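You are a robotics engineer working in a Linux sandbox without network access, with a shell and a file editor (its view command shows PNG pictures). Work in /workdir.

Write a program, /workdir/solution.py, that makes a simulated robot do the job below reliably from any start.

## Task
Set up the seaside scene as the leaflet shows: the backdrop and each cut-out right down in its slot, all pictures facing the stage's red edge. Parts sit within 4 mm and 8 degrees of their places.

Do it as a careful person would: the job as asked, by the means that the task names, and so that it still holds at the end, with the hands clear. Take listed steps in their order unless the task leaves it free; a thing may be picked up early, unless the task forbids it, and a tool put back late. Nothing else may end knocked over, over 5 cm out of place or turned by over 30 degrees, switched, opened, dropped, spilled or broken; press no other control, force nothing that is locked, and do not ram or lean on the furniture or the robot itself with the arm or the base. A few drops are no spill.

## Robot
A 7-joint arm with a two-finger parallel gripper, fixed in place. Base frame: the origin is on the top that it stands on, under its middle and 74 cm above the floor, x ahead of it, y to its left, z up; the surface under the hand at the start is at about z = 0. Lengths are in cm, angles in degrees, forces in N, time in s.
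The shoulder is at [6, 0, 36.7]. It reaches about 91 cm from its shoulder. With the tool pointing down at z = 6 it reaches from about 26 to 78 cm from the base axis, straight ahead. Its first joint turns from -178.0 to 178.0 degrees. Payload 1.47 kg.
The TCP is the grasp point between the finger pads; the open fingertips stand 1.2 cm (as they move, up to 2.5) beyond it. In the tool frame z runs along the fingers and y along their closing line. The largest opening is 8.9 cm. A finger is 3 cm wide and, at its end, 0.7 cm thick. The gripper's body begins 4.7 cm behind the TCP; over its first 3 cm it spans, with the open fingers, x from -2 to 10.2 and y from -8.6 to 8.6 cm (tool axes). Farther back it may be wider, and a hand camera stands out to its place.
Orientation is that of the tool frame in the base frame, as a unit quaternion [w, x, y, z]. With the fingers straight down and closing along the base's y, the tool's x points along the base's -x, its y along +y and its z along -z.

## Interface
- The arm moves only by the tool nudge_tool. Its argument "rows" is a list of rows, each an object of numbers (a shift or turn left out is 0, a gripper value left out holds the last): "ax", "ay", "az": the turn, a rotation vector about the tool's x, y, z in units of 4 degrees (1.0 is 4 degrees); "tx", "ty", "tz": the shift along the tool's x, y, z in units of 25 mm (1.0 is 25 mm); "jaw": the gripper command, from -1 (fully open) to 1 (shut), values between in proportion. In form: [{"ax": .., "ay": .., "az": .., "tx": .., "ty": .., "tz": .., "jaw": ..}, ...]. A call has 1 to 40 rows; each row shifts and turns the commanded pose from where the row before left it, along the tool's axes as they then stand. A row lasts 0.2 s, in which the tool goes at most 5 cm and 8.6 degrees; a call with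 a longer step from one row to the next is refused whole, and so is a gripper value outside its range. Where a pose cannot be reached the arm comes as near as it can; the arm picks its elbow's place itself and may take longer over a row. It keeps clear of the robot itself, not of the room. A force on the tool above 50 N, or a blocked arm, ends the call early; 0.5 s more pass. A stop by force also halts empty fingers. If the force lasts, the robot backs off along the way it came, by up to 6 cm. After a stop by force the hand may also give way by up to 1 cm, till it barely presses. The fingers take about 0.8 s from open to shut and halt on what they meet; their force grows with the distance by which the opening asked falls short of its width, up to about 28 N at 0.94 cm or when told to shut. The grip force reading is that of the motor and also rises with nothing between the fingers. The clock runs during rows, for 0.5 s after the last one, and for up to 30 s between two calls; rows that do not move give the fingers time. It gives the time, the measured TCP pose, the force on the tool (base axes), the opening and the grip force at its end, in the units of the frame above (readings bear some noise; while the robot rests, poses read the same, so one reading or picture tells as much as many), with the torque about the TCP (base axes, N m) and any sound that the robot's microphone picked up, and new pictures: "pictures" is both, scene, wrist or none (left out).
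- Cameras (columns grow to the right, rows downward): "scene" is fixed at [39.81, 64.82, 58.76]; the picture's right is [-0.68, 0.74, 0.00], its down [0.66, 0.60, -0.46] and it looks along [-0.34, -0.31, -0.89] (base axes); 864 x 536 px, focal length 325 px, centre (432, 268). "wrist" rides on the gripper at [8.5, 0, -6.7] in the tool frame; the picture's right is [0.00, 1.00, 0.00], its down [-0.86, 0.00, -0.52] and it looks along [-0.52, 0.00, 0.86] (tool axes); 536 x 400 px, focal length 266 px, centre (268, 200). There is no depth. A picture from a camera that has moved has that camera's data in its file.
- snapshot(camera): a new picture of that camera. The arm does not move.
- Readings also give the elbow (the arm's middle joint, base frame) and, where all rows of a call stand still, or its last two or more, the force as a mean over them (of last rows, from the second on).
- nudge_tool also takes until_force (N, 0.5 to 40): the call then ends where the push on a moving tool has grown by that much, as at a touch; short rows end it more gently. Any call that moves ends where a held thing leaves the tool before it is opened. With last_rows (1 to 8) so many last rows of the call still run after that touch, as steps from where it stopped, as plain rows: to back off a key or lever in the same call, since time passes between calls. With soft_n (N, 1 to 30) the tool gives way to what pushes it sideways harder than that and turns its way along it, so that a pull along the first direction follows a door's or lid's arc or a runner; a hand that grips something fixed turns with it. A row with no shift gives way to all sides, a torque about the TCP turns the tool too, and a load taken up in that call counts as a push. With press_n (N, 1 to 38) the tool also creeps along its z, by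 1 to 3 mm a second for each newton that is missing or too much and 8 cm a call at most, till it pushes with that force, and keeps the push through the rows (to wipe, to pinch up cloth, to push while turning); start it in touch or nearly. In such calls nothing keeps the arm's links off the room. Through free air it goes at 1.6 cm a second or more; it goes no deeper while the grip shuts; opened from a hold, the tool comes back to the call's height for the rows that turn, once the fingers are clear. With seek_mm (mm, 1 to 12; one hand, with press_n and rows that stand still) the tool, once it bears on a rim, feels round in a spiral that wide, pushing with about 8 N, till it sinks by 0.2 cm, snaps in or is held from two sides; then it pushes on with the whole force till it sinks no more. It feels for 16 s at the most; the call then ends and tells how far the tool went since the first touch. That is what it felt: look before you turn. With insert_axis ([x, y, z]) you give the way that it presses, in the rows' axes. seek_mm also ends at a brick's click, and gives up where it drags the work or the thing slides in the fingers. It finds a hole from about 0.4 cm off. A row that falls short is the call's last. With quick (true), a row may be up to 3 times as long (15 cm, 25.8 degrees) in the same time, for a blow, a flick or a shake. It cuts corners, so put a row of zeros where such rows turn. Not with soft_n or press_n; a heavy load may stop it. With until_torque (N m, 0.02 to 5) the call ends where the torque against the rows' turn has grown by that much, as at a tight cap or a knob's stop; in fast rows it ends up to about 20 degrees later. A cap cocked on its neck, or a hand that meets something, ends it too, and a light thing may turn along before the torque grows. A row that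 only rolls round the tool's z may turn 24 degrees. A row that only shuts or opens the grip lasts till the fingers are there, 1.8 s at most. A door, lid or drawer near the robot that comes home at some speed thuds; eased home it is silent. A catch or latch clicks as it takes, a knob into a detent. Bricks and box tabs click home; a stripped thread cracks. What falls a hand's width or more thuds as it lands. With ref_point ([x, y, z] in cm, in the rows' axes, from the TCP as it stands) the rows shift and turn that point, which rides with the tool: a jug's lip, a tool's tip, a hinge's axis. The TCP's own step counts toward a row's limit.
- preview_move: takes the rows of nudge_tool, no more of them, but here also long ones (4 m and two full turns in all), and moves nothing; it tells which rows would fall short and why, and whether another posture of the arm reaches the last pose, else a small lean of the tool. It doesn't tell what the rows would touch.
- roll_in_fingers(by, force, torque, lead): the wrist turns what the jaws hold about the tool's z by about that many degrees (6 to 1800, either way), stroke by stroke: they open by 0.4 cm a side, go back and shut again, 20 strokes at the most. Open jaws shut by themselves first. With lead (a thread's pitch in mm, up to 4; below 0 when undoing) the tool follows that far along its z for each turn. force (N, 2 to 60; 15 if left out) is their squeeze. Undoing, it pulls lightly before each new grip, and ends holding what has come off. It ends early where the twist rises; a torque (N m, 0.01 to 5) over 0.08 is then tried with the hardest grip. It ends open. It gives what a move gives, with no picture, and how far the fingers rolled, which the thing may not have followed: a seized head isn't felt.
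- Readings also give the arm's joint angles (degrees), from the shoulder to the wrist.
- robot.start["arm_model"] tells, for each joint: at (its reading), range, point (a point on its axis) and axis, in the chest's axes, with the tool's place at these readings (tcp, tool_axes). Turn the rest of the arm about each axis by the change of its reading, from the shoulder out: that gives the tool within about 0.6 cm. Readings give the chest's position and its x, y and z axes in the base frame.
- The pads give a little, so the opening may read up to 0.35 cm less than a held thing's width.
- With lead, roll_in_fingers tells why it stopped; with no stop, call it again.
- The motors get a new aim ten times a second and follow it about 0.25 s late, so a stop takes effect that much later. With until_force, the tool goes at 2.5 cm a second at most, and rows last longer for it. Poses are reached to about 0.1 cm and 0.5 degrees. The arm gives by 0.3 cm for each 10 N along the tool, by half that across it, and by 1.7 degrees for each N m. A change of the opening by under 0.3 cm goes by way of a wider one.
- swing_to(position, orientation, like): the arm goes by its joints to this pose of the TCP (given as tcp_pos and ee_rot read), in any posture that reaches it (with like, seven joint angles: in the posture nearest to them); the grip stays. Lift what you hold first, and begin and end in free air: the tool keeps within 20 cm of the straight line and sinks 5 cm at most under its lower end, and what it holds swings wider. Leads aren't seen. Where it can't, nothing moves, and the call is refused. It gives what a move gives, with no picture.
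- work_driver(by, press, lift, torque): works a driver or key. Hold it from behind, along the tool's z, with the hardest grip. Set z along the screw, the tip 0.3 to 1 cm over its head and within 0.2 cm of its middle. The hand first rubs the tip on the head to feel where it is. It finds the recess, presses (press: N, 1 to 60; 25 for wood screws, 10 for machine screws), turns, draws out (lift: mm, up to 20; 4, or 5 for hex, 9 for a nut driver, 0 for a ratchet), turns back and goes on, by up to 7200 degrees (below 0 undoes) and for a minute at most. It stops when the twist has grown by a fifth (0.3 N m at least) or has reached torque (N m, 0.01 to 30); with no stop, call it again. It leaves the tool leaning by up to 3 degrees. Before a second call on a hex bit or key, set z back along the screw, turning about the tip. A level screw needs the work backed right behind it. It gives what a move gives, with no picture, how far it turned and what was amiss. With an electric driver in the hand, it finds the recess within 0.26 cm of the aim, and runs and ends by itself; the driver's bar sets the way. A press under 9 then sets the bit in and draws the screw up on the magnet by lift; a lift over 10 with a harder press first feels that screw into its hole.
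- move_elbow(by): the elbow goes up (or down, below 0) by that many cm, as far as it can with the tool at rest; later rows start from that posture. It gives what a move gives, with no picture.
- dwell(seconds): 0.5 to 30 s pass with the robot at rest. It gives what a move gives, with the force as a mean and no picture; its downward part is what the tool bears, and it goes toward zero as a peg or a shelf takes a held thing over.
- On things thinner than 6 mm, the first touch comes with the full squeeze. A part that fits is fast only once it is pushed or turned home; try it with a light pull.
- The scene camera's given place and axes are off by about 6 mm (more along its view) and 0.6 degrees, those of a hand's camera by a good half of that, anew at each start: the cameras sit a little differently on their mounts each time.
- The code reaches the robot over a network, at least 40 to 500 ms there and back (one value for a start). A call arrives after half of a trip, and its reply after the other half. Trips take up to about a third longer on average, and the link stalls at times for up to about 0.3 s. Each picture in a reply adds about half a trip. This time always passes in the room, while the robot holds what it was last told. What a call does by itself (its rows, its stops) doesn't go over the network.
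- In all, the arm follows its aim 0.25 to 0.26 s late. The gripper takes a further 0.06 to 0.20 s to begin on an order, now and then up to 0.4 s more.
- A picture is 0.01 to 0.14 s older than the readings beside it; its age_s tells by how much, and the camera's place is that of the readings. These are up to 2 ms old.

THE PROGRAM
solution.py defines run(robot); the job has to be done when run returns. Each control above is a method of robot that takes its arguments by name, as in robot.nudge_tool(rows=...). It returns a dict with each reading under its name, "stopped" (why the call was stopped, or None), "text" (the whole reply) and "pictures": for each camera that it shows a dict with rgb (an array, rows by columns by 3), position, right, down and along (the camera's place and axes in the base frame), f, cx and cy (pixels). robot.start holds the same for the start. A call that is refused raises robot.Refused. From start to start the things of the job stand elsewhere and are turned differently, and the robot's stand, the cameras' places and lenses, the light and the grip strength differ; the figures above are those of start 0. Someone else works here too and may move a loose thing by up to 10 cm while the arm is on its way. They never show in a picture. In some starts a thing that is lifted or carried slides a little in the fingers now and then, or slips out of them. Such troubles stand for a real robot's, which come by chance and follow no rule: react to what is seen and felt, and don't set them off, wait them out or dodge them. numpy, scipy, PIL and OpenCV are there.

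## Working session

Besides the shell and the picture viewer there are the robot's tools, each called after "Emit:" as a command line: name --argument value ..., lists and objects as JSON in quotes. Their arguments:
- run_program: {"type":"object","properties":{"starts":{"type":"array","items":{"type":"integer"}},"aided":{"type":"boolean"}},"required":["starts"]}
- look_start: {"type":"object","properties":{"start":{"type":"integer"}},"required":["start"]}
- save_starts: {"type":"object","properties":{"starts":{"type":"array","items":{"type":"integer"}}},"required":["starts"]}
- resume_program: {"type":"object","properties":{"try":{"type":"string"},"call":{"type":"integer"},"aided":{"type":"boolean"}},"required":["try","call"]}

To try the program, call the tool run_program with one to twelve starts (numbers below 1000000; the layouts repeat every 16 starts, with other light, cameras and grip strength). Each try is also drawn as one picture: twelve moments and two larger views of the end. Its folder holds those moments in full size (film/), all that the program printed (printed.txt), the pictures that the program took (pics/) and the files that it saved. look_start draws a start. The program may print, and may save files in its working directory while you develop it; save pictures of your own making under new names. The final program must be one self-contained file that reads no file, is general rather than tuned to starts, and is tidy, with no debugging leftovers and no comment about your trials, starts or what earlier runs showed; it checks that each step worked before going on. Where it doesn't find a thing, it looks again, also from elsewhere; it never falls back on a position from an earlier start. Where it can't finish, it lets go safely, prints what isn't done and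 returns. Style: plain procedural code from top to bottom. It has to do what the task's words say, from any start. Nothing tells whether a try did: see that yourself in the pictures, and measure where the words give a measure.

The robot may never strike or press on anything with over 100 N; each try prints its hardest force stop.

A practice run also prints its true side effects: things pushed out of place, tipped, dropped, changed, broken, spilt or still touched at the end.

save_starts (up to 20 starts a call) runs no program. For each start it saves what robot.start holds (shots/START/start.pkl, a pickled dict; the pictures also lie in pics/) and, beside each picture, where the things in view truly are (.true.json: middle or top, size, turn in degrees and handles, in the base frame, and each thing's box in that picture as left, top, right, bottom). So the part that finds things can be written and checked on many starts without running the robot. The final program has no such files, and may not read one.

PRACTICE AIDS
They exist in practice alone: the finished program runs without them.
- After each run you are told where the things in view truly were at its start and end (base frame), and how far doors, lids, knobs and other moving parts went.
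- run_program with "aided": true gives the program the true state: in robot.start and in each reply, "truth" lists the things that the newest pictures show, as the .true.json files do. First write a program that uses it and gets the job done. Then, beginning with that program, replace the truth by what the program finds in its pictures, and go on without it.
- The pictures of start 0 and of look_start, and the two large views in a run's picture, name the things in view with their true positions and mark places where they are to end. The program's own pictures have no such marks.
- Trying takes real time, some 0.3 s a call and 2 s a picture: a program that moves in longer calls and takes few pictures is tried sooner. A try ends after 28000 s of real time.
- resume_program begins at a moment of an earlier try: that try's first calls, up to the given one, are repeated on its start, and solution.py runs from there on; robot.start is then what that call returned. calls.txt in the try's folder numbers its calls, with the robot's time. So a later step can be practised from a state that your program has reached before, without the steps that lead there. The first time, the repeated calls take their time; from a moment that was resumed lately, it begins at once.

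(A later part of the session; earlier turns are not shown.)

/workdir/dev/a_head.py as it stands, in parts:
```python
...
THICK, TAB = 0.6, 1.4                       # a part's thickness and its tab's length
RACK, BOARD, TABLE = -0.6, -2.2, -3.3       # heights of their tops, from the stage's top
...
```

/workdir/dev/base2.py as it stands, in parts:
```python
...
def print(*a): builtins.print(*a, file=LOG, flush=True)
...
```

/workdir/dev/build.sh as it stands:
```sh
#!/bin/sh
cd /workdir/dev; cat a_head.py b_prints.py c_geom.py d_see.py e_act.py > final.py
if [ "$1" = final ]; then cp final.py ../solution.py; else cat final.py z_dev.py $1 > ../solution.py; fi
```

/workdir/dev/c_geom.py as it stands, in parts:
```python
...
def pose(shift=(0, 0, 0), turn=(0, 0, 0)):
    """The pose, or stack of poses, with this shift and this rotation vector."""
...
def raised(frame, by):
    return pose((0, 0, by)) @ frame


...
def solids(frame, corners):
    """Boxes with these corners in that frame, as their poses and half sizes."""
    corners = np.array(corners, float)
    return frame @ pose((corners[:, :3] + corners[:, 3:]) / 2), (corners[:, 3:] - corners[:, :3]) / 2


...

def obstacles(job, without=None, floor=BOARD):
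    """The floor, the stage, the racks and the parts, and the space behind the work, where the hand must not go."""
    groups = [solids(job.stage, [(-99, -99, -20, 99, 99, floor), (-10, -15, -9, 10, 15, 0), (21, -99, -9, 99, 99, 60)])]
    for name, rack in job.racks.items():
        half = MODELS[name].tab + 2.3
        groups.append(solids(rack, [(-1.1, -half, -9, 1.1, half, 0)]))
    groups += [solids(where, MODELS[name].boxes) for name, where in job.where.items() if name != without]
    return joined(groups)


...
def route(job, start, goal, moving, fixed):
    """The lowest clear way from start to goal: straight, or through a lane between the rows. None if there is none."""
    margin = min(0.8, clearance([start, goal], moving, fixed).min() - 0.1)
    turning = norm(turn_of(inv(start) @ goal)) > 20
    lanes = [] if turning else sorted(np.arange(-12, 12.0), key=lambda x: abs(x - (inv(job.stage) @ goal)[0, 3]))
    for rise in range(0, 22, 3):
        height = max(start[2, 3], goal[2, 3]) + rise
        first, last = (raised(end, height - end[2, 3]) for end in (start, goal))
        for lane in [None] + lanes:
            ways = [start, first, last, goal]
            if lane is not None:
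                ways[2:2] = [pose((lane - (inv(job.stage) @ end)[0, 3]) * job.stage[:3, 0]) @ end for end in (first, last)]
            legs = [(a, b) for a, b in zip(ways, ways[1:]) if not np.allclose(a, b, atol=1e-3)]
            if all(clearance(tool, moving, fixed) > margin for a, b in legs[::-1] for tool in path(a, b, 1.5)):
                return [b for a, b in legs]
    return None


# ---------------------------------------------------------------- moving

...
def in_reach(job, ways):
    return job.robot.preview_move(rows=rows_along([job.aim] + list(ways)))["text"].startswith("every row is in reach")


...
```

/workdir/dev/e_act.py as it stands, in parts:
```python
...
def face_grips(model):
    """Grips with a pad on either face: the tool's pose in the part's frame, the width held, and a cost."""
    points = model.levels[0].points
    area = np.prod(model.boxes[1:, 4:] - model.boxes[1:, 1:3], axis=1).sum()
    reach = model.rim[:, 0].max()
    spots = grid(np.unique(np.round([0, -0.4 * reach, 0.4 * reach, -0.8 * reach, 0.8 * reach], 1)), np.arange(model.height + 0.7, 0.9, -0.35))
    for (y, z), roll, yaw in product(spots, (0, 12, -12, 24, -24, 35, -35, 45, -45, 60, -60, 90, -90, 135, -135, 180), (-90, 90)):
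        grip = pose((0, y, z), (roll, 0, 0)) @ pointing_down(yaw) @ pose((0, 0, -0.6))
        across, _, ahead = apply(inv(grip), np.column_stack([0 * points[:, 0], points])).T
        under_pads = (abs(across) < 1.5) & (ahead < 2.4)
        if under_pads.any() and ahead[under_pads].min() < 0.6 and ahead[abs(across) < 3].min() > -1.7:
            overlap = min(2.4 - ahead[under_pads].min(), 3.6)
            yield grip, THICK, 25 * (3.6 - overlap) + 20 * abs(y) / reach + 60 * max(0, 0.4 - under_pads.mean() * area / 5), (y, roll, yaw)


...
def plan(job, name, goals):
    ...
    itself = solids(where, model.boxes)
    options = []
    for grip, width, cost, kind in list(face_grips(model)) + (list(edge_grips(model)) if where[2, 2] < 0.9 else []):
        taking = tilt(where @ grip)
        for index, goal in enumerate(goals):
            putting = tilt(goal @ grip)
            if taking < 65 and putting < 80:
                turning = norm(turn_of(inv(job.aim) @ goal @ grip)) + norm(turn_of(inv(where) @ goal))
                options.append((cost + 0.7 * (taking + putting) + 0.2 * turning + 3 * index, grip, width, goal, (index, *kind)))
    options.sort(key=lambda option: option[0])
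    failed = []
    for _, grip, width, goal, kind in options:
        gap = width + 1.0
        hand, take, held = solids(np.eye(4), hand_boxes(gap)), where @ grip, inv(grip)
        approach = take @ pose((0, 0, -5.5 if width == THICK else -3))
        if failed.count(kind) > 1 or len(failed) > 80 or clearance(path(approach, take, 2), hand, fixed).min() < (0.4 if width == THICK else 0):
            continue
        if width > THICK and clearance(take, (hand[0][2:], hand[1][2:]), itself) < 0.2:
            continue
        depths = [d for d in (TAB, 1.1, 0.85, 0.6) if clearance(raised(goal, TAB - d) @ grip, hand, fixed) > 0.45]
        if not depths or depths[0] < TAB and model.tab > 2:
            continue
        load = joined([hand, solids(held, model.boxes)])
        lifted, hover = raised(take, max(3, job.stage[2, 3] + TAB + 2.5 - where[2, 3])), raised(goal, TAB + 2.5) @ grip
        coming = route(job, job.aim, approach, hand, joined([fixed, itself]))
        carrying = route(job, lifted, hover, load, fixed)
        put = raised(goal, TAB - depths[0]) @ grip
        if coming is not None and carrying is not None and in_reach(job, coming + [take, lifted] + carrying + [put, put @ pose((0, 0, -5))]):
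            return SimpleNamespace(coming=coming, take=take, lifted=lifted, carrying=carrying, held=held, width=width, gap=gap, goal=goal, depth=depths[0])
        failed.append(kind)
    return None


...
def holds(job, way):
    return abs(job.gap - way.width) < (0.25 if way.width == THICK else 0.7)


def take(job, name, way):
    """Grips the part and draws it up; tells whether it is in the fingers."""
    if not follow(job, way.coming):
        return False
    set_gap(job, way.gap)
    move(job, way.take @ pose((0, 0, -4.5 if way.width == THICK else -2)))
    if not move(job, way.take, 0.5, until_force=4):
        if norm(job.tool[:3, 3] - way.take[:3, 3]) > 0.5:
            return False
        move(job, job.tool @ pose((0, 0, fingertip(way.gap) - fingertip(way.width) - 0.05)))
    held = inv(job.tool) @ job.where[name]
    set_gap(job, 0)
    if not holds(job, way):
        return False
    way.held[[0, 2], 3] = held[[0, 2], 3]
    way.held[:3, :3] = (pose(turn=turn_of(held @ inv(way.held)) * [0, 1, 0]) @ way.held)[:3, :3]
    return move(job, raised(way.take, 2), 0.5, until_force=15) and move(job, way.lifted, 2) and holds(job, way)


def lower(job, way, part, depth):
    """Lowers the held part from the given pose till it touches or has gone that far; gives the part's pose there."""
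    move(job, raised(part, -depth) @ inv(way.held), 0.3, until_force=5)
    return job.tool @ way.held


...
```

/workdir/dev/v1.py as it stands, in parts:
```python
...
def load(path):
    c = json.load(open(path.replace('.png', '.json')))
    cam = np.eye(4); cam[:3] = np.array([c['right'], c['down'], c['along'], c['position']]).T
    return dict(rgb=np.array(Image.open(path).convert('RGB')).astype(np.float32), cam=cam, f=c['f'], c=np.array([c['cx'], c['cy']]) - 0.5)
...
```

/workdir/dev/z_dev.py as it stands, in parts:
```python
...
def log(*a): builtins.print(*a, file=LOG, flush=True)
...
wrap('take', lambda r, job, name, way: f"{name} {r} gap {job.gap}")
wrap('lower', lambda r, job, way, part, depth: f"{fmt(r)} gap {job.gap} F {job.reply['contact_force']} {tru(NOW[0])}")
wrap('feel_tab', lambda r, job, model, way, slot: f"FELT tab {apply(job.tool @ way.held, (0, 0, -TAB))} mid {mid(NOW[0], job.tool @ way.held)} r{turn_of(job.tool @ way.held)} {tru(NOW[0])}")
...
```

```bash
cd /workdir; head -c 11000 runs/015_start0/log.txt
```

```text
[5 t5 2s] look [23.49 38.38  3.3 ] b59 e85 d42 tcp [28.3  35.85 36.67]
[5 t5 1s] best_pose stage [14.25 42.91  3.  ] r[ 0.1 90.  -0.1] 0.507
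[8 t10 4s] look [24.25 42.89  3.3 ] b-0 e85 d27 tcp [28.73 42.93 21.86]
[8 t10 1s] best_pose stage [14.17 43.41  3.  ] r[ 0. 90. -0.] 0.355
[11 t14 3s] look [24.17 43.4   3.3 ] b25 e70 d27 tcp [23.79 43.17 22.4 ]
[11 t14 0s] look [24.17 43.4   3.3 ] b-135 e72 d27 NONE
[14 t19 4s] look [24.17 43.4   3.3 ] b-100 e68 d27 tcp [22.95 44.78 22.34]
[17 t22 3s] look [24.17 43.4   3.3 ] b-25 e60 d27 tcp [16.05 41.23 20.49]
[17 t22 0s] fit_stage True [24.   42.99  3.28] r[0.  0.  0.2] [-0.09 -0.01 -1.1 ] r[ 0.   0.1 -0.3] | true [24.0, 43.0, 2.2] yaw -
[20 t26 3s] look [25.9  67.    6.28] b0 e45 d30 tcp [11.4  60.82 21.9 ]
[20 t26 0s] best_pose backdrop [38.66 61.03  2.68] r[0.  0.  0.2] 0.387
[20 t26 0s] best_pose balloon [27.51 64.48  2.68] r[0.  0.  0.2] 0.390
[20 t26 0s] best_pose pine tree [27.49 72.    2.68] r[0.  0.  0.2] 0.358
[20 t26 0s] best_pose camper van [18.47 64.42  2.68] r[0.  0.  0.2] 0.328
[20 t26 0s] best_pose parasol [18.45 71.94  2.68] r[0.  0.  0.2] 0.306
[23 t31 3s] look [26.1  19.    6.28] b-35 e45 d30 tcp [13.1  21.95 23.69]
[23 t31 0s] best_pose lighthouse [29.61 14.04  2.68] r[0.  0.  0.2] 0.287
[23 t31 0s] best_pose sailing boat [29.61 21.5   2.68] r[0.  0.  0.2] 0.263
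[23 t31 0s] best_pose beach hut [19.55 21.52  2.68] r[0.  0.  0.2] 0.348
[23 t31 0s] best_pose sandcastle [19.65 13.89  2.68] r[0.  0.  0.2] 0.292
===== backdrop
[26 t36 4s] look [38.66 61.03  9.18] b0 e40 d28 tcp [26.55 55.95 24.24]
[29 t38 3s] look [38.66 61.03  9.18] b30 e58 d28 tcp [35.09 53.05 27.25]
[29 t38 0s] best_pose backdrop [38.9  61.06  2.68] r[0.  0.  0.2] 0.480
[29 t38 0s] best_pose backdrop [39.02 61.06  2.58] r[-0.  -0.2  0.4] 0.493
[29 t38 7s] locate backdrop True [38.9  61.06  8.48] | true [39.0, 61.0, 8.5] yaw -90.0 tilt 0 foot 1.3
[30 t40 4s] plan backdrop 1 goals NONE
[30 t40 36s] plan backdrop 26 goals NONE
RESULT backdrop False
===== pine tree
[33 t75 18s] look [27.49 72.    7.13] b0 e40 d24 tcp [19.57 69.35 21.14]
[36 t79 4s] look [27.49 72.    7.13] b30 e58 d24 tcp [26.1  67.8  22.84]
[36 t79 0s] best_pose pine tree [27.53 72.04  2.68] r[0.  0.  0.2] 0.395
[36 t79 0s] best_pose pine tree [27.56 71.91  2.75] r[-0.9 -1.3 -1.1] 0.403
[36 t79 23s] locate pine tree True [27.53 72.04  6.43] | true [27.5, 72.0, 6.4] yaw -90.0 tilt 0 foot 1.3
      preview would fall short: row 1, 2, 3, 4, 5 (row 1: the arm is stretched; short by 1.3 cm and 23.0 degrees; another posture of the arm rea
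      preview would fall short: row 1, 2, 3, 4, 5 (row 1: the arm is stretched; short by 1.3 cm and 23.0 degrees; another posture of the arm rea
      preview would fall short: row 1, 2, 3, 4, 5 (row 1: the arm is stretched; short by 1.6 cm and 32.0 degrees; another posture of the arm rea
      preview would fall short: row 1, 2, 3, 4, 5 (row 1: the arm is stretched; short by 1.6 cm and 32.0 degrees; another posture of the arm rea
      preview would fall short: row 1, 2, 3, 4, 5 (row 1: joint 7 at its end (1 is at the shoulder); short by 0.8 cm and 18.0 degrees; another p
      preview would fall short: row 1, 2, 3, 4, 5 (row 1: the arm is stretched; short by 1.9 cm and 27.0 degrees; another posture of the arm rea
      preview would fall short: row 1, 2, 3, 4, 5 (row 1: joint 7 at its end (1 is at the shoulder); short by 0.8 cm and 18.0 degrees; another p
      preview would fall short: row 1, 2, 3, 4, 5 (row 1: the arm is stretched; short by 1.9 cm and 27.0 degrees; another posture of the arm rea
      preview would fall short: row 1, 2, 3, 4, 5 (row 1: the arm is stretched; short by 1.1 cm and 25.0 degrees; another posture of the arm rea
      preview would fall short: row 1, 2, 3, 4, 5 (row 1: the arm is stretched; short by 2.2 cm and 37.0 degrees; another posture of the arm rea
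      preview would fall short: row 1, 2, 3, 4, 5 (row 1: the arm is stretched; short by 1.1 cm and 25.0 degrees; another posture of the arm rea
      preview would fall short: row 1, 2, 3, 4, 5 (row 1: the arm is stretched; short by 2.2 cm and 37.0 degrees; another posture of the arm rea
      preview would fall short: row 3, 4 (row 3: joint 7 at its end (1 is at the shoulder); short by 1.3 cm and 0.0 degrees; another posture of 
      preview would fall short: row 1, 2, 3, 4, 5, 6 (row 1: the arm is stretched; short by 3.0 cm and 46.0 degrees; another posture of the arm 
      preview would fall short: row 3, 4 (row 3: joint 7 at its end (1 is at the shoulder); short by 1.3 cm and 0.0 degrees; another posture of 
[53 t81 15s] plan pine tree 1 goals grip [ 0.   -0.12  7.04] w 0.6 tilt 12 depth 1.4 goal [27.04 32.5   3.28] r[0.  0.  0.2] carry [[23.9, 71.9, 14.2], [24.0, 32.4, 14.2], [27.0, 32.4, 14.2]]
[61 t102 12s] take pine tree True gap 0.6
[65 t109 0s] fit_stage True [23.97 43.    3.28] r[0.  0.  0.2]  | true [24.0, 43.0, 2.2] yaw -
[67 t114 5s] lower [26.97 32.55  3.29] r[-0.1  0.1  0.1] gap 0.6 F [0.4, 0.0, 1.5] | true [27.0, 32.5, 7.0] yaw -90.0 tilt 0 foot 1.9
[67 t114 8s] insert pine tree True
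[76 t126 5s] look [27.01 32.51  7.73] b0 e40 d24 tcp [17.8  27.57 20.3 ]
[79 t129 4s] look [27.01 32.51  7.73] b30 e58 d24 tcp [25.25 25.58 22.42]
[79 t129 0s] fit_stage True [24.   42.98  3.28] r[0.  0.  0.2]  | true [24.0, 43.0, 2.2] yaw -
[79 t129 0s] best_pose pine tree [27.19 32.45  3.25] r[-0.5 -1.4 -1.2] 0.366
[79 t129 0s] best_pose pine tree [27.04 32.52  3.28] r[ 0.  -0.1  0.2] 0.339
[79 t129 10s] is_seated pine tree True | true [27.0, 32.5, 7.0] yaw -90.0 tilt 0 foot 1.9
RESULT pine tree True
===== balloon
[82 t134 5s] look [27.51 64.48  7.41] b0 e40 d24 tcp [19.5  61.7  21.36]
[85 t137 4s] look [27.51 64.48  7.41] b30 e58 d24 tcp [26.2  60.31 23.14]
[85 t137 0s] best_pose balloon [27.54 64.56  2.68] r[0.  0.  0.2] 0.413
[85 t137 0s] best_pose balloon [27.44 64.56  2.85] r[ 0.4 -0.2  1. ] 0.435
[85 t137 10s] locate balloon True [27.54 64.56  6.71] | true [27.5, 64.5, 6.7] yaw -90.0 tilt 0 foot 1.3
[87 t138 3s] plan balloon 1 goals grip [-0.   -0.    7.95] w 0.6 tilt 0 depth 1.4 goal [27.01 39.5   3.28] r[0.  0.  0.2] carry [[27.0, 39.5, 15.1]]
[95 t153 14s] take balloon True gap 0.62
[97 t157 0s] fit_stage True [23.96 43.01  3.28] r[0.  0.  0.3]  | true [24.0, 43.0, 2.2] yaw -
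[99 t161 4s] lower [26.99 39.57  3.3 ] r[0.2 0.2 0.2] gap 0.62 F [-0.2, 0.1, -0.4] | true [27.0, 39.5, 7.3] yaw -90.0 tilt 0 foot 1.9
[99 t161 8s] insert balloon True
[108 t173 4s] look [26.98 39.53  8.01] b0 e40 d24 tcp [17.65 44.44 20.54]
[111 t176 4s] look [26.98 39.53  8.01] b30 e58 d24 tcp [22.63 40.28 23.72]
[111 t176 0s] fit_stage True [23.99 42.96  3.28] r[0.  0.  0.3]  | true [24.0, 43.0, 2.2] yaw -
[111 t176 0s] best_pose balloon [26.99 39.52  3.38] r[0.2 0.3 0.2] 0.416
[111 t176 0s] best_pose balloon [27.01 39.52  3.28] r[-0.   0.7  0.3] 0.407
[111 t176 9s] is_seated balloon True | true [27.0, 39.5, 7.3] yaw -90.0 tilt 0 foot 1.9
RESULT balloon True
===== lighthouse
[114 t180 4s] look [29.61 14.04  7.53] b0 e40 d24 tcp [20.36 18.93 20.16]
      preview would fall short: row 2 (row 2: the arm would meet the robot's body; short by 0.8 cm and 3.0 degrees; another posture of the arm r
      preview would fall short: row 2 (row 2: the arm would meet the robot's body; short by 2.8 cm and 12.0 degrees; another posture of the arm 
      preview would fall short: row 2 (row 2: the arm would meet the robot's body; short by 0.4 cm and 4.0 degrees; another posture of the arm r
      preview would fall short: row 2, 3 (row 2: the arm would meet the robot's body; short by 6.0 cm and 32.0 degrees; another posture of the a
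[118 t180 2s] look [29.61 14.04  7.53] b30 e58 d24 NONE
      preview would fall short: row 2, 3 (row 2: the arm would meet the robot's body; short by 2.4 cm and 10.0 degrees; another posture of the a
      preview would fall short: row 2 (row 2: the arm would meet the robot's body; short by 2.6 cm and 11.0 degrees; another posture of the arm 
      preview would fall short: row 2, 3 (row 2: the arm would meet the robot's body; short by 2.7 cm and 19.0 degrees; another posture of the a
[124 t186 3s] move STOP [23.95  8.96 30.14] want [24.48  7.74 30.06] F [-0.1, 0.4, 0.4] gap 1.61 
[124 t186 6s] look [29.61 14.04  7.53] b30 e58 d32 NONE
[127 t190 4s] look [29.61 14.04  7.53] b-30 e58 d24 tcp [28.2  18.38 23.29]
[127 t190 0s] best_pose lighthouse [29.52 14.02  2.68] r[0.  0.  0.2] 0.380
[127 t190 0s] best_pose lighthouse [29.55 14.03  2.65] r[0.1 0.2 1.1] 0.381
[127 t190 16s] locate lighthouse True [29.52 14.02  6.83] | true [29.5, 14.0, 6.8] yaw -90.0 tilt 0 foot 1.3
[129 t192 3s] plan lighthouse 1 goals grip [0.  0.  8.2] w 0.6 tilt 0 depth 1.4 goal [26.94 53.47  3.28] r[0.  0.  0.3] carry [[31.1, 14.0, 15.4], [30.9, 53.5, 15.4], [26.9, 53.5, 15.4]]
[137 t206 13s] take lighthouse True gap 0.61
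[141 t213 0s] fit_stage True [24.04 42.96  3.28] r[0.  0.  0.3]  | true [24.0, 43.0, 2.2] yaw -
[143 t217 6s] lower [26.96 53.49  3.23] r[ 0.1 -0.1  0.4] gap 0.61 F [-0.2, -0.3, 1.0] | true [27.0, 53.5, 7.5] yaw -90.0 tilt 0 foot 1.9
[143 t217 9s] insert lighthouse True
[152 t229 4s] look [26.99 53.47  8.13] b0 e40 d24 tcp [17.8  48.5  20.78]
[155 t232 5s] look [26.99 53.47  8.13] b30 e58 d24 tcp [25.17 46.46 22.83]
[155 t232 0s] fit_stage True [24.07 43.    3.28] r[0.  0.  0.3]  | true [24.0, 43.0, 2.2] yaw -
[155 t232 0s] best_pose lighthouse [26.97 53.43  3.37] r[-0.2 -0.4 -0.5] 0.346
[155 t232 0s] best_pose lighthouse [27.02 53.46  3.28] r[ 0.  -0.2  0.3] 0.342
[155 t232 10s] is_seated lighthouse True | true [27.0, 53.5, 7.4] yaw -90.0 tilt 0 foot 1.9
RESULT lighthouse True
===== beach hut
      preview would fall short: row 2, 3 (row 2: the arm would meet the robot's body; short by 2.0 cm and 0.0 degrees; another posture of the ar
[159 t236 5s] look [19.55 21.52  5.68] b0 e40 d24 tcp [11.92 21.34 20.15]
      preview would fall short: row 2, 3 (row 2: the arm would meet the robot's body; short by 5.4 cm and 19.0 degrees; another posture of the a
      preview would fall short: row 2 (row 2: the arm would meet the robot's body; short by 1.6 cm and 10.0 degrees; another posture of the arm 
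      preview would fall short: row 2, 3 (row 2: the arm would meet the robot's body; short by 7.4 cm and 34.0 degrees; no clear posture reaches
[165 t241 6s] look [19.55 21.52  5.68] b30 e58 d24 tcp [15.22 22.32 21.39]
[165 t241 0s] best_pose beach hut [19.58 21.5   2.68] r[0.  0.  0.2] 0.329
[165 t241 0s] best_pose beach hut [19.6  21.5   2.67] r[ 0.  -0.2 -1.5] 0.344
[165 t241 12s] locate beach hut True [19.58 21.5   4.98] | true [19.5, 21.5, 5.0] yaw -90.0 tilt 0 foot 1.3
[167 t243 2s] plan beach hut 1 goals grip [-0.  -0.   5.2] w 0.6 tilt 0 depth 0.6 goal [22.11 32.49  3.28] r[0.  0.  0.3] carry [[22.1, 32.5, 12.4]]
[175 t255 14s] take beach hut True gap 0.59
[177 t258 0s] fit_stage True [23.95 43.02  3.28] r[0.  0.  0.2]  | true [24.0, 43.0, 2.2] yaw -
[179 t262 4s] lower [21.94 32.53  4.11] r[ 0.  -0.2  0.2] g
```

View /workdir/runs/015_start0/film.png

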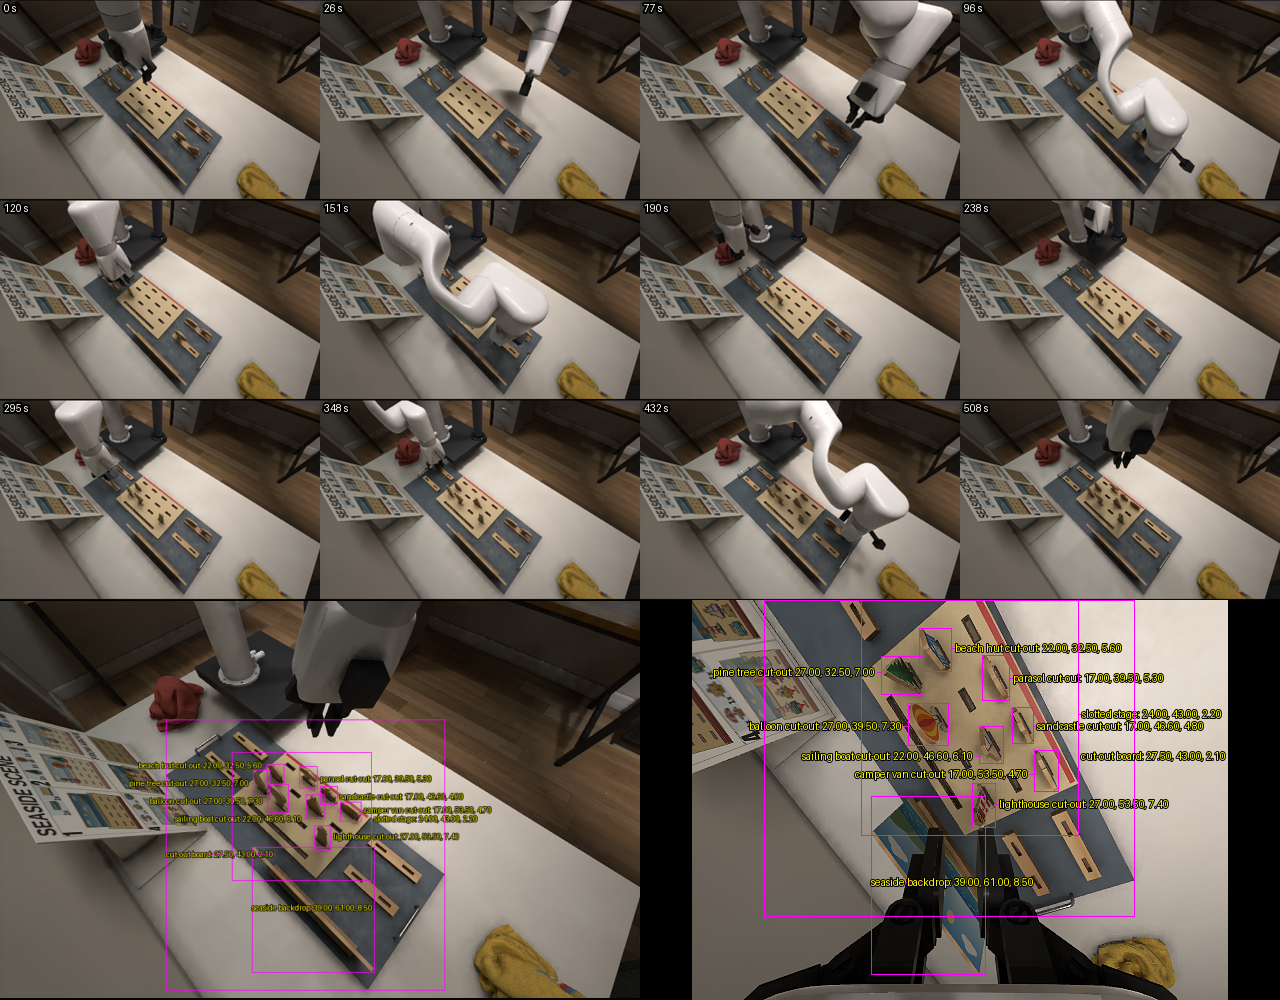

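```bash
cd /workdir; tail -c +11000 runs/015_start0/log.txt | grep -v -e preview -e ' look ' -e best_pose | cut -c1-220; echo ------; grep -v -e preview -e ' look ' -e best_pose runs/015_start3/log.txt | grep -e plan -e RESULT -e STOP -e lower -e FELT -e 'locate' | cut -c1-230
```

```text
gap 0.59 F [-0.4, -1.7, 0.2] | true [21.9, 32.6, 6.4] yaw -90.0 tilt 0 foot 2.7
[179 t262 9s] insert beach hut True
[191 t276 0s] fit_stage True [23.97 43.    3.28] r[0.  0.  0.3]  | true [24.0, 43.0, 2.2] yaw -
[191 t276 7s] is_seated beach hut True | true [22.0, 32.5, 5.6] yaw -90.0 tilt 0 foot 1.9
RESULT beach hut True
===== sailing boat
[197 t282 6s] locate sailing boat True [29.56 21.48  5.53] | true [29.5, 21.6, 5.5] yaw -90.0 tilt 0 foot 1.3
[209 t283 8s] plan sailing boat 1 goals grip [0.  0.  5.6] w 0.6 tilt 0 depth 1.4 goal [21.95 46.49  3.28] r[0.  0.  0.3] carry [[20.1, 21.4, 12.8], [20.0, 46.5, 12.8], [22.0, 46.5, 12.8]]
[217 t301 12s] take sailing boat True gap 0.58
[221 t308 0s] fit_stage True [24.04 43.01  3.28] r[0.  0.  0.3]  | true [24.0, 43.0, 2.2] yaw -
[223 t312 4s] lower [22.01 46.55  3.27] r[ 0.2 -0.   0.2] gap 0.58 F [0.5, -0.1, 1.8] | true [22.0, 46.6, 6.1] yaw -90.0 tilt 0 foot 1.9
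[223 t312 7s] insert sailing boat True
[235 t327 0s] fit_stage True [24.04 43.    3.28] r[0.  0.  0.3]  | true [24.0, 43.0, 2.2] yaw -
[235 t327 8s] is_seated sailing boat True | true [22.0, 46.6, 6.1] yaw -90.0 tilt 0 foot 1.9
RESULT sailing boat True
===== sandcastle
[250 t335 13s] locate sandcastle True [19.64 13.92  4.23] | true [19.5, 14.0, 4.2] yaw -90.0 tilt 0 foot 1.3
[252 t338 2s] plan sandcastle 1 goals grip [0.   0.   3.35] w 0.6 tilt 0 depth 0.6 goal [17.02 46.47  3.28] r[0.  0.  0.3] carry [[17.0, 46.5, 10.5]]
[260 t351 15s] take sandcastle True gap 0.58
[262 t357 0s] fit_stage True [24.02 43.04  3.28] r[0.  0.  0.3]  | true [24.0, 43.0, 2.2] yaw -
[264 t360 4s] move STOP [17.04 46.57  8.21] want [17.   46.54  7.82] F [0.1, -0.9, 1.4] gap 0.58 stopped in row 10: the force on the tool changed by as much as was ask
[264 t360 4s] lower [17.05 46.53  4.47] r[ 0.  -0.1  0.6] gap 0.58 F [0.1, -0.9, 1.4] | true [17.0, 46.6, 6.0] yaw -89.0 tilt 0 foot 3.1
[267 t366 3s] move STOP [15.88 45.46  8.55] want [15.81 45.47  7.57] F [-0.1, -1.3, 0.4] gap 0.58 stopped in row 11: the force on the tool changed by as much as was ask
[267 t366 3s] lower [15.87 46.18  4.88] r[11.8  0.2  0.1] gap 0.58 F [-0.1, -1.3, 0.4] | true [15.9, 45.9, 6.4] yaw -90.0 tilt 12 foot 3.0
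[270 t372 4s] move STOP [15.77 47.66  8.56] want [15.79 47.6   7.55] F [-0.4, 0.2, 1.2] gap 0.58 stopped in row 12: the force on the tool changed by as much as was ask
[270 t372 4s] lower [15.77 46.83  4.92] r[-12.2   0.1   0.2] gap 0.58 F [-0.4, 0.2, 1.2] | true [15.8, 47.2, 6.4] yaw -90.0 tilt 12 foot 3.0
[271 t373 16s] feel_tab FELT tab [15.79 46.49  5.01] mid [15.79 47.14  7.89] r[-12.74  -0.     0.16] | true [15.8, 47.2, 7.9] yaw -90.0 tilt 12 foot 4.4
[272 t375 0s] fit_stage True [24.05 43.04  3.28] r[0.  0.  0.3]  | true [24.0, 43.0, 2.2] yaw -
[274 t379 4s] move STOP [17.02 46.45  8.15] want [17.03 46.53  7.82] F [-0.7, -0.3, -0.2] gap 0.58 stopped in row 10: the force on the tool changed by as much as was ask
[274 t379 4s] lower [17.03 46.42  4.42] r[ 0.  -0.1  0.2] gap 0.58 F [-0.7, -0.3, -0.2] | true [17.0, 46.5, 6.0] yaw -90.0 tilt 1 foot 3.0
[276 t381 0s] fit_stage True [24.04 43.01  3.28] r[0.  0.  0.3]  | true [24.0, 43.0, 2.2] yaw -
[278 t385 3s] move STOP [17.02 46.89  8.4 ] want [17.02 46.86  7.82] F [-1.1, 0.3, 0.0] gap 0.58 stopped in row 10: the force on the tool changed by as much as was ask
[278 t385 3s] lower [17.03 46.86  4.67] r[ 0.  -0.1  0.2] gap 0.58 F [-1.1, 0.3, 0.0] | true [17.0, 46.9, 6.2] yaw -90.0 tilt 1 foot 3.2
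[280 t387 0s] fit_stage True [24.06 43.03  3.28] r[0.  0.  0.3]  | true [24.0, 43.0, 2.2] yaw -
[282 t391 4s] lower [17.01 46.3   4.18] r[ 0.3 -0.1  0.2] gap 0.58 F [-0.5, 2.8, -0.1] | true [17.0, 46.4, 5.7] yaw -90.0 tilt 1 foot 2.7
[282 t391 53s] insert sandcastle True
[294 t406 0s] fit_stage True [24.07 43.04  3.28] r[0.  0.  0.3]  | true [24.0, 43.0, 2.2] yaw -
[294 t406 8s] is_seated sandcastle True | true [17.0, 46.6, 4.8] yaw -90.0 tilt 0 foot 1.9
RESULT sandcastle True
===== parasol
[300 t414 9s] locate parasol True [18.58 72.04  4.73] | true [18.5, 72.0, 4.7] yaw -90.0 tilt 0 foot 1.3
[310 t416 10s] plan parasol 1 goals grip [ 0.  -1.1  4. ] w 0.6 tilt 0 depth 1.4 goal [17.09 39.51  3.28] r[0.  0.  0.3] carry [[14.9, 70.9, 11.2], [15.1, 38.4, 11.2], [17.1, 38.4, 11.2]]
[318 t433 14s] take parasol True gap 0.59
[322 t440 0s] fit_stage True [23.98 43.03  3.28] r[0.  0.  0.3]  | true [24.0, 43.0, 2.2] yaw -
[324 t444 7s] move STOP [17.01 38.36  7.25] want [17.   38.37  7.25] F [0.9, -0.5, -0.5] gap 0.59 stopped in row 12: the force on the tool changed by as much as was ask
[324 t444 7s] lower [16.99 39.48  3.28] r[-0.2  0.1  0.6] gap 0.59 F [0.9, -0.5, -0.5] | true [17.0, 39.5, 5.3] yaw -89.0 tilt 0 foot 1.9
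[324 t444 12s] insert parasol True
[336 t459 0s] fit_stage True [24.05 43.05  3.28] r[0.  0.  0.2]  | true [24.0, 43.0, 2.2] yaw -
[336 t459 10s] is_seated parasol True | true [17.0, 39.5, 5.3] yaw -90.0 tilt 0 foot 1.9
RESULT parasol True
===== camper van
[342 t466 11s] locate camper van True [18.54 64.47  4.06] | true [18.5, 64.5, 4.1] yaw -90.0 tilt 0 foot 1.3
[344 t467 1s] plan camper van 1 goals grip [-0. -0.  3.] w 0.6 tilt 0 depth 1.4 goal [17.01 53.52  3.28] r[0.  0.  0.2] carry [[17.0, 53.5, 10.2]]
[352 t481 16s] take camper van True gap 0.58
[354 t484 0s] fit_stage True [24.03 43.02  3.28] r[0.  0.  0.2]  | true [24.0, 43.0, 2.2] yaw -
[356 t488 6s] move STOP [16.95 53.48  6.29] want [17.01 53.53  6.26] F [0.3, -0.8, 0.2] gap 0.58 stopped in row 13: the force on the tool changed by as much as was ask
[356 t488 6s] lower [16.95 53.46  3.31] r[ 0.1 -0.1  0.2] gap 0.58 F [0.3, -0.8, 0.2] | true [17.0, 53.5, 4.7] yaw -90.0 tilt 0 foot 1.9
[356 t488 11s] insert camper van True
[368 t503 0s] fit_stage False [24.03 43.02  3.28] r[0.  0.  0.2]  | true [24.0, 43.0, 2.2] yaw -
[371 t506 0s] fit_stage True [24.   42.98  3.28] r[0.  0.  0.2]  | true [24.0, 43.0, 2.2] yaw -
[371 t506 12s] is_seated camper van True | true [17.0, 53.5, 4.7] yaw -90.0 tilt 0 foot 1.9
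RESULT camper van True
------
[32 t40 7s] locate backdrop True [38.96 45.98  8.53] | true [39.0, 46.0, 8.5] yaw -90.0 tilt 0 foot 1.3
[33 t42 4s] plan backdrop 1 goals NONE
[33 t42 39s] plan backdrop 26 goals NONE
RESULT backdrop False
[39 t78 21s] locate pine tree True [27.62 57.    6.48] | true [27.5, 57.0, 6.4] yaw -90.0 tilt 0 foot 1.3
[41 t80 4s] plan pine tree 1 goals grip [-0.   -0.    7.05] w 0.6 tilt 0 depth 1.4 goal [27.03 17.46  3.33] r[-0.  -0.  -0.1] carry [[24.1, 57.0, 14.3], [24.0, 17.5, 14.3], [27.0, 17.5, 14.3]]
[55 t107 4s] move STOP [27.03 17.36 10.64] want [27.   17.35 10.28] F [-1.3, 0.5, -0.1] gap 0.6 stopped in row 13: the force on the tool changed by as much as was ask
[55 t107 4s] lower [27.03 17.48  3.69] r[-0.   0.  -1.1] gap 0.6 F [-1.3, 0.5, -0.1] | true [27.0, 17.5, 7.0] yaw -91.0 tilt 0 foot 1.9
RESULT pine tree True
[73 t129 9s] locate balloon True [27.55 49.47  6.76] | true [27.5, 49.5, 6.7] yaw -90.0 tilt 0 foot 1.3
[75 t131 2s] plan balloon 1 goals grip [-0.   -0.    7.95] w 0.6 tilt 0 depth 1.4 goal [27.04 24.48  3.33] r[-0.  -0.  -0.1] carry [[27.0, 24.5, 15.2]]
[87 t151 4s] lower [27.   24.5   3.33] r[ 0.1 -0.1  0.2] gap 0.59 F [-0.2, 0.2, -0.1] | true [27.0, 24.5, 7.4] yaw -90.0 tilt 0 foot 1.9
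RESULT balloon True
[121 t174 16s] locate lighthouse True [29.56 -1.    6.88] | true [29.5, -1.0, 6.8] yaw -90.0 tilt 0 foot 1.3
[171 t176 57s] plan lighthouse 1 goals grip [0.   0.24 8.15] w 0.6 tilt 24 depth 1.4 goal [27.06 38.48  3.33] r[-0.  -0.  -0.1] carry [[23.0, -0.7, 15.4], [23.1, 38.7, 15.4], [27.1, 38.7, 15.4]]
[185 t213 6s] lower [27.   38.45  3.32] r[0.1 0.3 0.3] gap 0.59 F [-0.4, 0.5, 0.0] | true [27.0, 38.5, 7.5] yaw -90.0 tilt 0 foot 1.9
RESULT lighthouse True
[221 t236 17s] locate beach hut True [19.56  6.48  5.03] | true [19.5, 6.5, 5.0] yaw -90.0 tilt 0 foot 1.3
[281 t238 42s] plan beach hut 1 goals grip [-0.   -0.86  5.85] w 0.6 tilt 24 depth 0.85 goal [22.05 17.49  3.33] r[-0. -0. -0.] carry [[22.0, 16.6, 13.1]]
[293 t268 4s] lower [21.98 17.38  3.92] r[ 0.3  0.1 -0. ] gap 0.6 F [0.3, -0.2, 0.8] | true [22.0, 17.4, 6.2] yaw -90.0 tilt 1 foot 2.5
RESULT beach hut True
[338 t293 12s] locate sailing boat True [29.54  6.46  5.58] | true [29.5, 6.6, 5.5] yaw -90.0 tilt 0 foot 1.3
[372 t294 32s] plan sailing boat 1 goals grip [0.   0.24 5.2 ] w 0.6 tilt 24 depth 0.85 goal [22.09 31.49  3.33] r[-0.  -0.  -0.2] carry [[18.0, 6.7, 12.4], [18.1, 31.7, 12.4], [22.1, 31.7, 12.4]]
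[386 t324 4s] lower [22.05 31.57  3.89] r[ 0. -0. -0.] gap 0.63 F [-0.4, 0.2, -0.4] | true [22.0, 31.6, 6.7] yaw -90.0 tilt 0 foot 2.5
RESULT sailing boat True
[430 t351 21s] locate sandcastle True [19.59 -1.06  4.28] | true [19.5, -1.0, 4.2] yaw -90.0 tilt 0 foot 1.3
[512 t352 90s] plan sandcastle 1 goals NONE
[593 t352 77s] plan sandcastle 26 goals NONE
RESULT sandcastle False
[599 t392 11s] locate parasol True [18.54 56.96  4.78] | true [18.5, 57.0, 4.7] yaw -90.0 tilt 0 foot 1.3
[613 t394 8s] plan parasol 1 goals grip [0. 0. 4.] w 0.6 tilt 0 depth 1.4 goal [17.06 24.48  3.33] r[-0.  -0.  -0.1] carry [[17.1, 57.0, 11.2], [17.1, 24.5, 11.2]]
[626 t420 8s] move STOP [17.05 24.52  7.3 ] want [17.05 24.47  7.37] F [-1.5, -0.8, 3.5] gap 0.58 stopped in row 12: the force on the tool changed by as much as was ask
[626 t420 8s] lower [17.07 24.49  3.26] r[-0.  -0.2 -0.1] gap 0.58 F [-1.5, -0.8, 3.5] | true [17.0, 24.5, 5.3] yaw -90.0 tilt 0 foot 1.9
RESULT parasol True
[648 t445 9s] locate camper van True [18.56 49.45  4.11] | true [18.5, 49.5, 4.1] yaw -90.0 tilt 0 foot 1.3
[654 t446 3s] plan camper van 1 goals grip [0. 0. 3.] w 0.6 tilt 0 depth 1.4 goal [17.11 38.5   3.33] r[-0.  -0.  -0.1] carry [[17.1, 38.5, 10.2]]
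[666 t468 10s] move STOP [17.04 38.48  6.21] want [17.06 38.47  6.23] F [0.5, -0.1, -0.7] gap 0.62 stopped in row 13: the force on the tool changed by as much as was ask
[666 t468 10s] lower [17.03 38.49  3.31] r[ 0.2  0.2 -0.2] gap 0.62 F [0.5, -0.1, -0.7] | true [17.0, 38.6, 4.7] yaw -90.0 tilt 0 foot 1.9
RESULT camper van True
```

```bash
cd /workdir; grep -n until_force dev/*.py | grep -v -e final.py -e e_act | cut -c1-200; sed -n '/===== sandcastle/,/RESULT sandcastle/p' runs/015_start3/log.txt | grep preview | cut -c1-100 | sed 's/short by.*//' | sort | uniq -c | sort -rn | head -20; cat shots/0/pics/*scene*.true.json 2>/dev/null | head -c 1500; ls shots/0/pics
```

```text
dev/aided1.py:39:        truth(mv(robot, g, R, step=1, until_force=6, tag='down'), name); fine(robot, g, R)
dev/aided1.py:41:        truth(mv(robot, g + [0, 0, 3], R, step=0.7, tag='pull', until_force=15, pictures='wrist'), name)
dev/aided1.py:47:        truth(mv(robot, t + [0, 0, 0.8], R, step=0.3, until_force=5, tag='in'), name)
dev/aided1.py:49:            truth(mv(robot, t + [0, 0, -0.3], R, step=0.2, until_force=5, tag='in2'), name)
dev/aided2.py:52:        mv(robot, g, R, step=1, until_force=6, tag='down')
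dev/aided2.py:65:        mv(robot, t + [0, 0, 0.7], R, step=0.3, until_force=10, tag='in')
dev/aided3.py:58:        mv(robot, g, R, step=1, until_force=6, tag='down')
dev/aided3.py:71:        mv(robot, t + [0, 0, 1.3], R, step=0.3, until_force=10, tag='in')
dev/exp_drop.py:16:        mv(robot, t + [*o, 0.5], R); mv(robot, t + [o[0], o[1], -1.3], R, step=0.3, until_force=6)
dev/exp_drop.py:24:    mv(robot, [t[0], t[1], 24], Q); mv(robot, t + [0, 0, 1], Q, until_force=5)
dev/exp_ins.py:41:                if mode == 'A': r = robot.nudge_tool(rows=[{'tz': 2.0/n/2.5}]*n, until_force=6)
dev/exp_ins.py:42:                if mode == 'B': r = robot.nudge_tool(rows=[{'tz': 2.0/n/2.5}]*n, until_force=6, soft_n=1)
dev/exp_ins.py:51:        note(robot.nudge_tool(rows=[{'tz': 2.0/8/2.5}]*8, until_force=6, soft_n=1))
dev/exp_model.py:13:        mv(robot, t + [*o, 0.5], R); mv(robot, t + [o[0], o[1], -1.3], R, step=0.3, until_force=6)
     78       preview would fall short: row 1, 2, 3, 4, 5 (row 1: the arm would meet the robot's body; short
     61       preview would fall short: row 1, 2, 3, 4, 5, 6, 7, 8 (row 1: the arm would meet the robot's bo
     17       preview would fall short: row 1, 2, 3, 4, 5, 6, 7 (row 1: the arm would meet the robot's body;
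     13       preview would fall short: row 1, 2, 3 (row 1: the arm would meet the robot's body; 
     10       preview would fall short: row 2, 3 (row 2: the arm would meet the robot's body; 
      3       preview would fall short: row 1, 2, 3, 4, 5, 7 (row 1: the arm would meet the robot's body; sh
      1       preview would fall short: row 3, 4 (row 3: the arm would meet the robot's body; 
      1       preview would fall short: row 1, 2, 3, 4, 5, 8 (row 1: the arm would meet the robot's body; sh
      1       preview would fall short: row 1, 2, 3, 4, 5, 6 (row 1: the arm would meet the robot's body; sh
{"time_s": 0.0, "things": [{"name": "seaside backdrop", "centre": [39.0, 61.0, 8.5], "size": [27.0, 0.6, 14.4], "yaw": -90.0, "tilt": 0, "foot_top_z": [1.3, 15.7], "box": [340, 332, 505, 501]}, {"name": "lighthouse cut-out", "centre": [29.5, 14.0, 6.8], "size": [4.7, 0.6, 11.1], "yaw": -90.0, "tilt": 0, "foot_top_z": [1.3, 12.4], "box": [266, 180, 297, 220]}, {"name": "balloon cut-out", "centre": [27.5, 64.5, 6.7], "size": [5.5, 0.6, 10.9], "yaw": -90.0, "tilt": 0, "foot_top_z": [1.3, 12.2], "box": [471, 350, 505, 383]}, {"name": "pine tree cut-out", "centre": [27.5, 72.0, 6.4], "size": [5.5, 0.6, 10.3], "yaw": -90.0, "tilt": 0, "foot_top_z": [1.3, 11.6], "box": [506, 391, 538, 420]}, {"name": "sailing boat cut-out", "centre": [29.5, 21.6, 5.5], "size": [5.8, 0.6, 8.5], "yaw": -90.0, "tilt": 0, "foot_top_z": [1.3, 9.8], "box": [294, 209, 320, 241]}, {"name": "beach hut cut-out", "centre": [19.5, 21.5, 5.0], "size": [5.3, 0.6, 7.4], "yaw": -90.0, "tilt": 0, "foot_top_z": [1.3, 8.7], "box": [335, 184, 356, 210]}, {"name": "camper van cut-out", "centre": [18.5, 64.5, 4.1], "size": [5.7, 0.6, 5.6], "yaw": -90.0, "tilt": 0, "foot_top_z": [1.3, 6.9], "box": [501, 318, 534,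 345]}, {"name": "sandcastle cut-out", "centre": [19.5, 14.0, 4.2], "size": [5.5, 0.6, 5.9], "yaw": -90.0, "tilt": 0, "foot_top_z": [1.3, 7.2], "box": [315, 169, 335, 193]}, {"name": "parasol cut-out", "centre": [18.5, 72.0, 4.7], "size": [5.7, 0.6, 6.9], "yaw": -90.0, "tilt": 0, "foot_top_z": [1.3, 8.2], "box": [000_scene.json
000_scene.png
000_scene.true.json
000_wrist.json
000_wrist.png
000_wrist.true.json
```

View /workdir/start0/pics/000_scene.png

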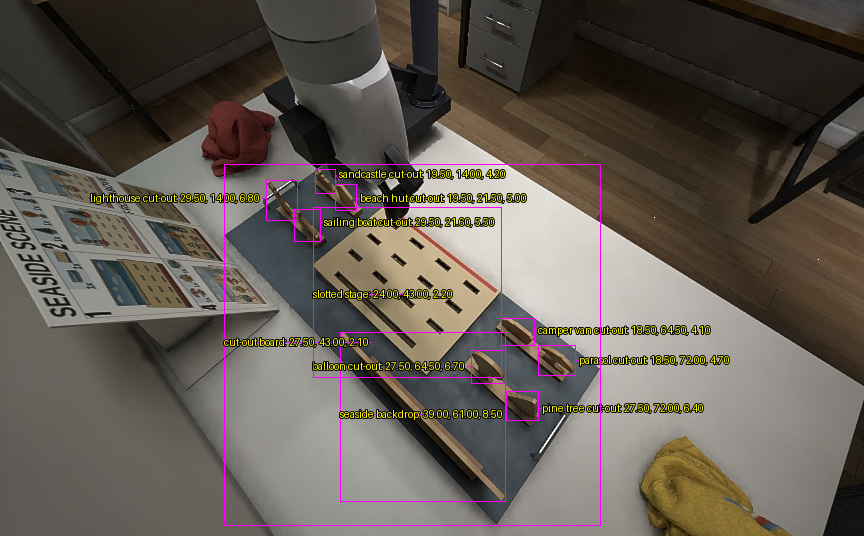

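```bash
cd /workdir; cat > /tmp/l.py <<'E'
import json, numpy as np
c=json.load(open('start0/pics/000_scene.json')); print(c)
P=np.array(c['position']); R,D,A=[np.array(c[k]) for k in('right','down','along')]
def ray(u,v): return A+R*(u-c['cx'])/c['f']+D*(v-c['cy'])/c['f']
r=ray(278,311); b=P+r*(0.5-P[2])/r[2]; print('bottom near',b)
r=ray(50,326); t=P+r*(b[1]-P[1])/r[1]; print('top near',t)
r=ray(190,388); print('stand back',P+r*(0-P[2])/r[2])
r=ray(497,522); print('board corner',P+r*(1.1-P[2])/r[2])
r=ray(225,236); print('board corner',P+r*(1.1-P[2])/r[2])
r=ray(599,368); print('board corner',P+r*(1.1-P[2])/r[2])
r=ray(864,290); print('table',P+r*(0-P[2])/r[2])
r=ray(447,118); print('table',P+r*(0-P[2])/r[2])
r=ray(285,535); print('table',P+r*(0-P[2])/r[2])
E
python3 /tmp/l.py
```

```text
{'position': [39.81, 64.82, 58.76], 'right': [-0.6752, 0.7377, 0.0], 'down': [0.6558, 0.6003, -0.4577], 'along': [-0.3377, -0.3091, -0.8891], 'f': 325.1, 'cx': 432.0, 'cy': 268.0, 'age_s': 0.107}
bottom near [44.03596082 29.28941473  0.5       ]
top near [58.84737069 29.28941473 26.48922387]
stand back [62.41201893 29.46260226  0.        ]
board corner [41.64505613 79.03764219  1.1       ]
board corner [41.70003127  7.57986313  1.1       ]
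board corner [12.77852065 79.06853601  1.1       ]
table [-36.22332072 110.27842531   0.        ]
table [-1.83882016e+01  1.69708829e+01  7.10542736e-15]
table [ 6.33234024e+01  5.78688261e+01 -7.10542736e-15]
```

```bash
cd /workdir/dev; python3 - <<'E'
import re
s=open('c_geom.py').read()
old=s[s.index('def obstacles'):s.index('    for name, rack in job.racks.items():')]
new='''def obstacles(job, without=None, floor=BOARD):
    """The floor, the stage, the wall and the leaning leaflet behind it, the racks and the parts."""
    groups = [solids(job.stage, [(-99, -99, -20, 99, 99, floor), (-10, -15, -9, 10, 15, 0), (37, -99, -9, 99, 99, 99)]),
              solids(job.stage @ pose((19.5, 0, TABLE), (0, 30, 0)), [(0, -99, 0, 20, 99, 32)])]
'''
s=s.replace(old,new)
open('c_geom.py','w').write(s)

s=open('e_act.py').read()
s=s.replace("(y, roll, yaw)\n","(roll, yaw)\n")
s=s.replace("grip, width, goal, (index, *kind)))","grip, width, goal, kind, index))")
s=s.replace("for _, grip, width, goal, kind in options:","for _, grip, width, goal, kind, index in options:")
s=s.replace("if failed.count(kind) > 1 or len(failed) > 80 or","if max(failed.count(kind), failed.count((kind, index))) > 1 or len(failed) > 120 or")
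old=s[s.index("        carrying = route(job, lifted, hover, load, fixed)"):s.index("    return None\n\n\n# ---------------------------------------------------------------- taking")]
new='''        if coming is None or not in_reach(job, coming + [take, lifted]):
            failed.append(kind)
            continue
        carrying = route(job, lifted, hover, load, fixed)
        put = raised(goal, TAB - depths[0]) @ grip
        if carrying is not None and in_reach(job, coming + [take, lifted] + carrying + [put, put @ pose((0, 0, -5))]):
            return SimpleNamespace(coming=coming, take=take, lifted=lifted, carrying=carrying, held=held, width=width, gap=gap, goal=goal, depth=depths[0])
        failed.append((kind, index))
'''
s=s.replace(old,new)
s=s.replace('''def lower(job, way, part, depth):''','''def lower(job, way, part, depth, force=5):''').replace("0.3, until_force=5)\n    return job.tool @ way.held","0.3, until_force=force)\n    return job.tool @ way.held")
s=s.replace('''        if not holds(job, way):
            return False
        if depth > min''','''        if 0.1 < depth < way.depth - 0.15:
            depth = TAB - (inv(slot) @ lower(job, way, above, 2.2 + way.depth, 12))[2, 3]
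        if not holds(job, way):
            return False
        if depth > min''')
open('e_act.py','w').write(s)
s=open('z_dev.py').read()
s=s.replace("lambda r, job, way, part, depth:","lambda r, job, way, part, depth, *a:")
open('z_dev.py','w').write(s)
E
./build.sh; cat > /workdir/dev/brief.sh <<'E'
#!/bin/sh
# brief.sh run_dir : compact view of a log
grep -v -e preview -e ' look ' -e best_pose -e 'fit_stage True' -e '=====' -e 'RESULT.*True' -e 'take .* True' -e 'insert .* True' $1/log.txt | sed -e 's/stopped in row.*//' -e 's/ carry .*//' -e 's/  */ /g' | cut -c1-${2:-200}
E
chmod +x /workdir/dev/brief.sh
```

```text
(no output)
```

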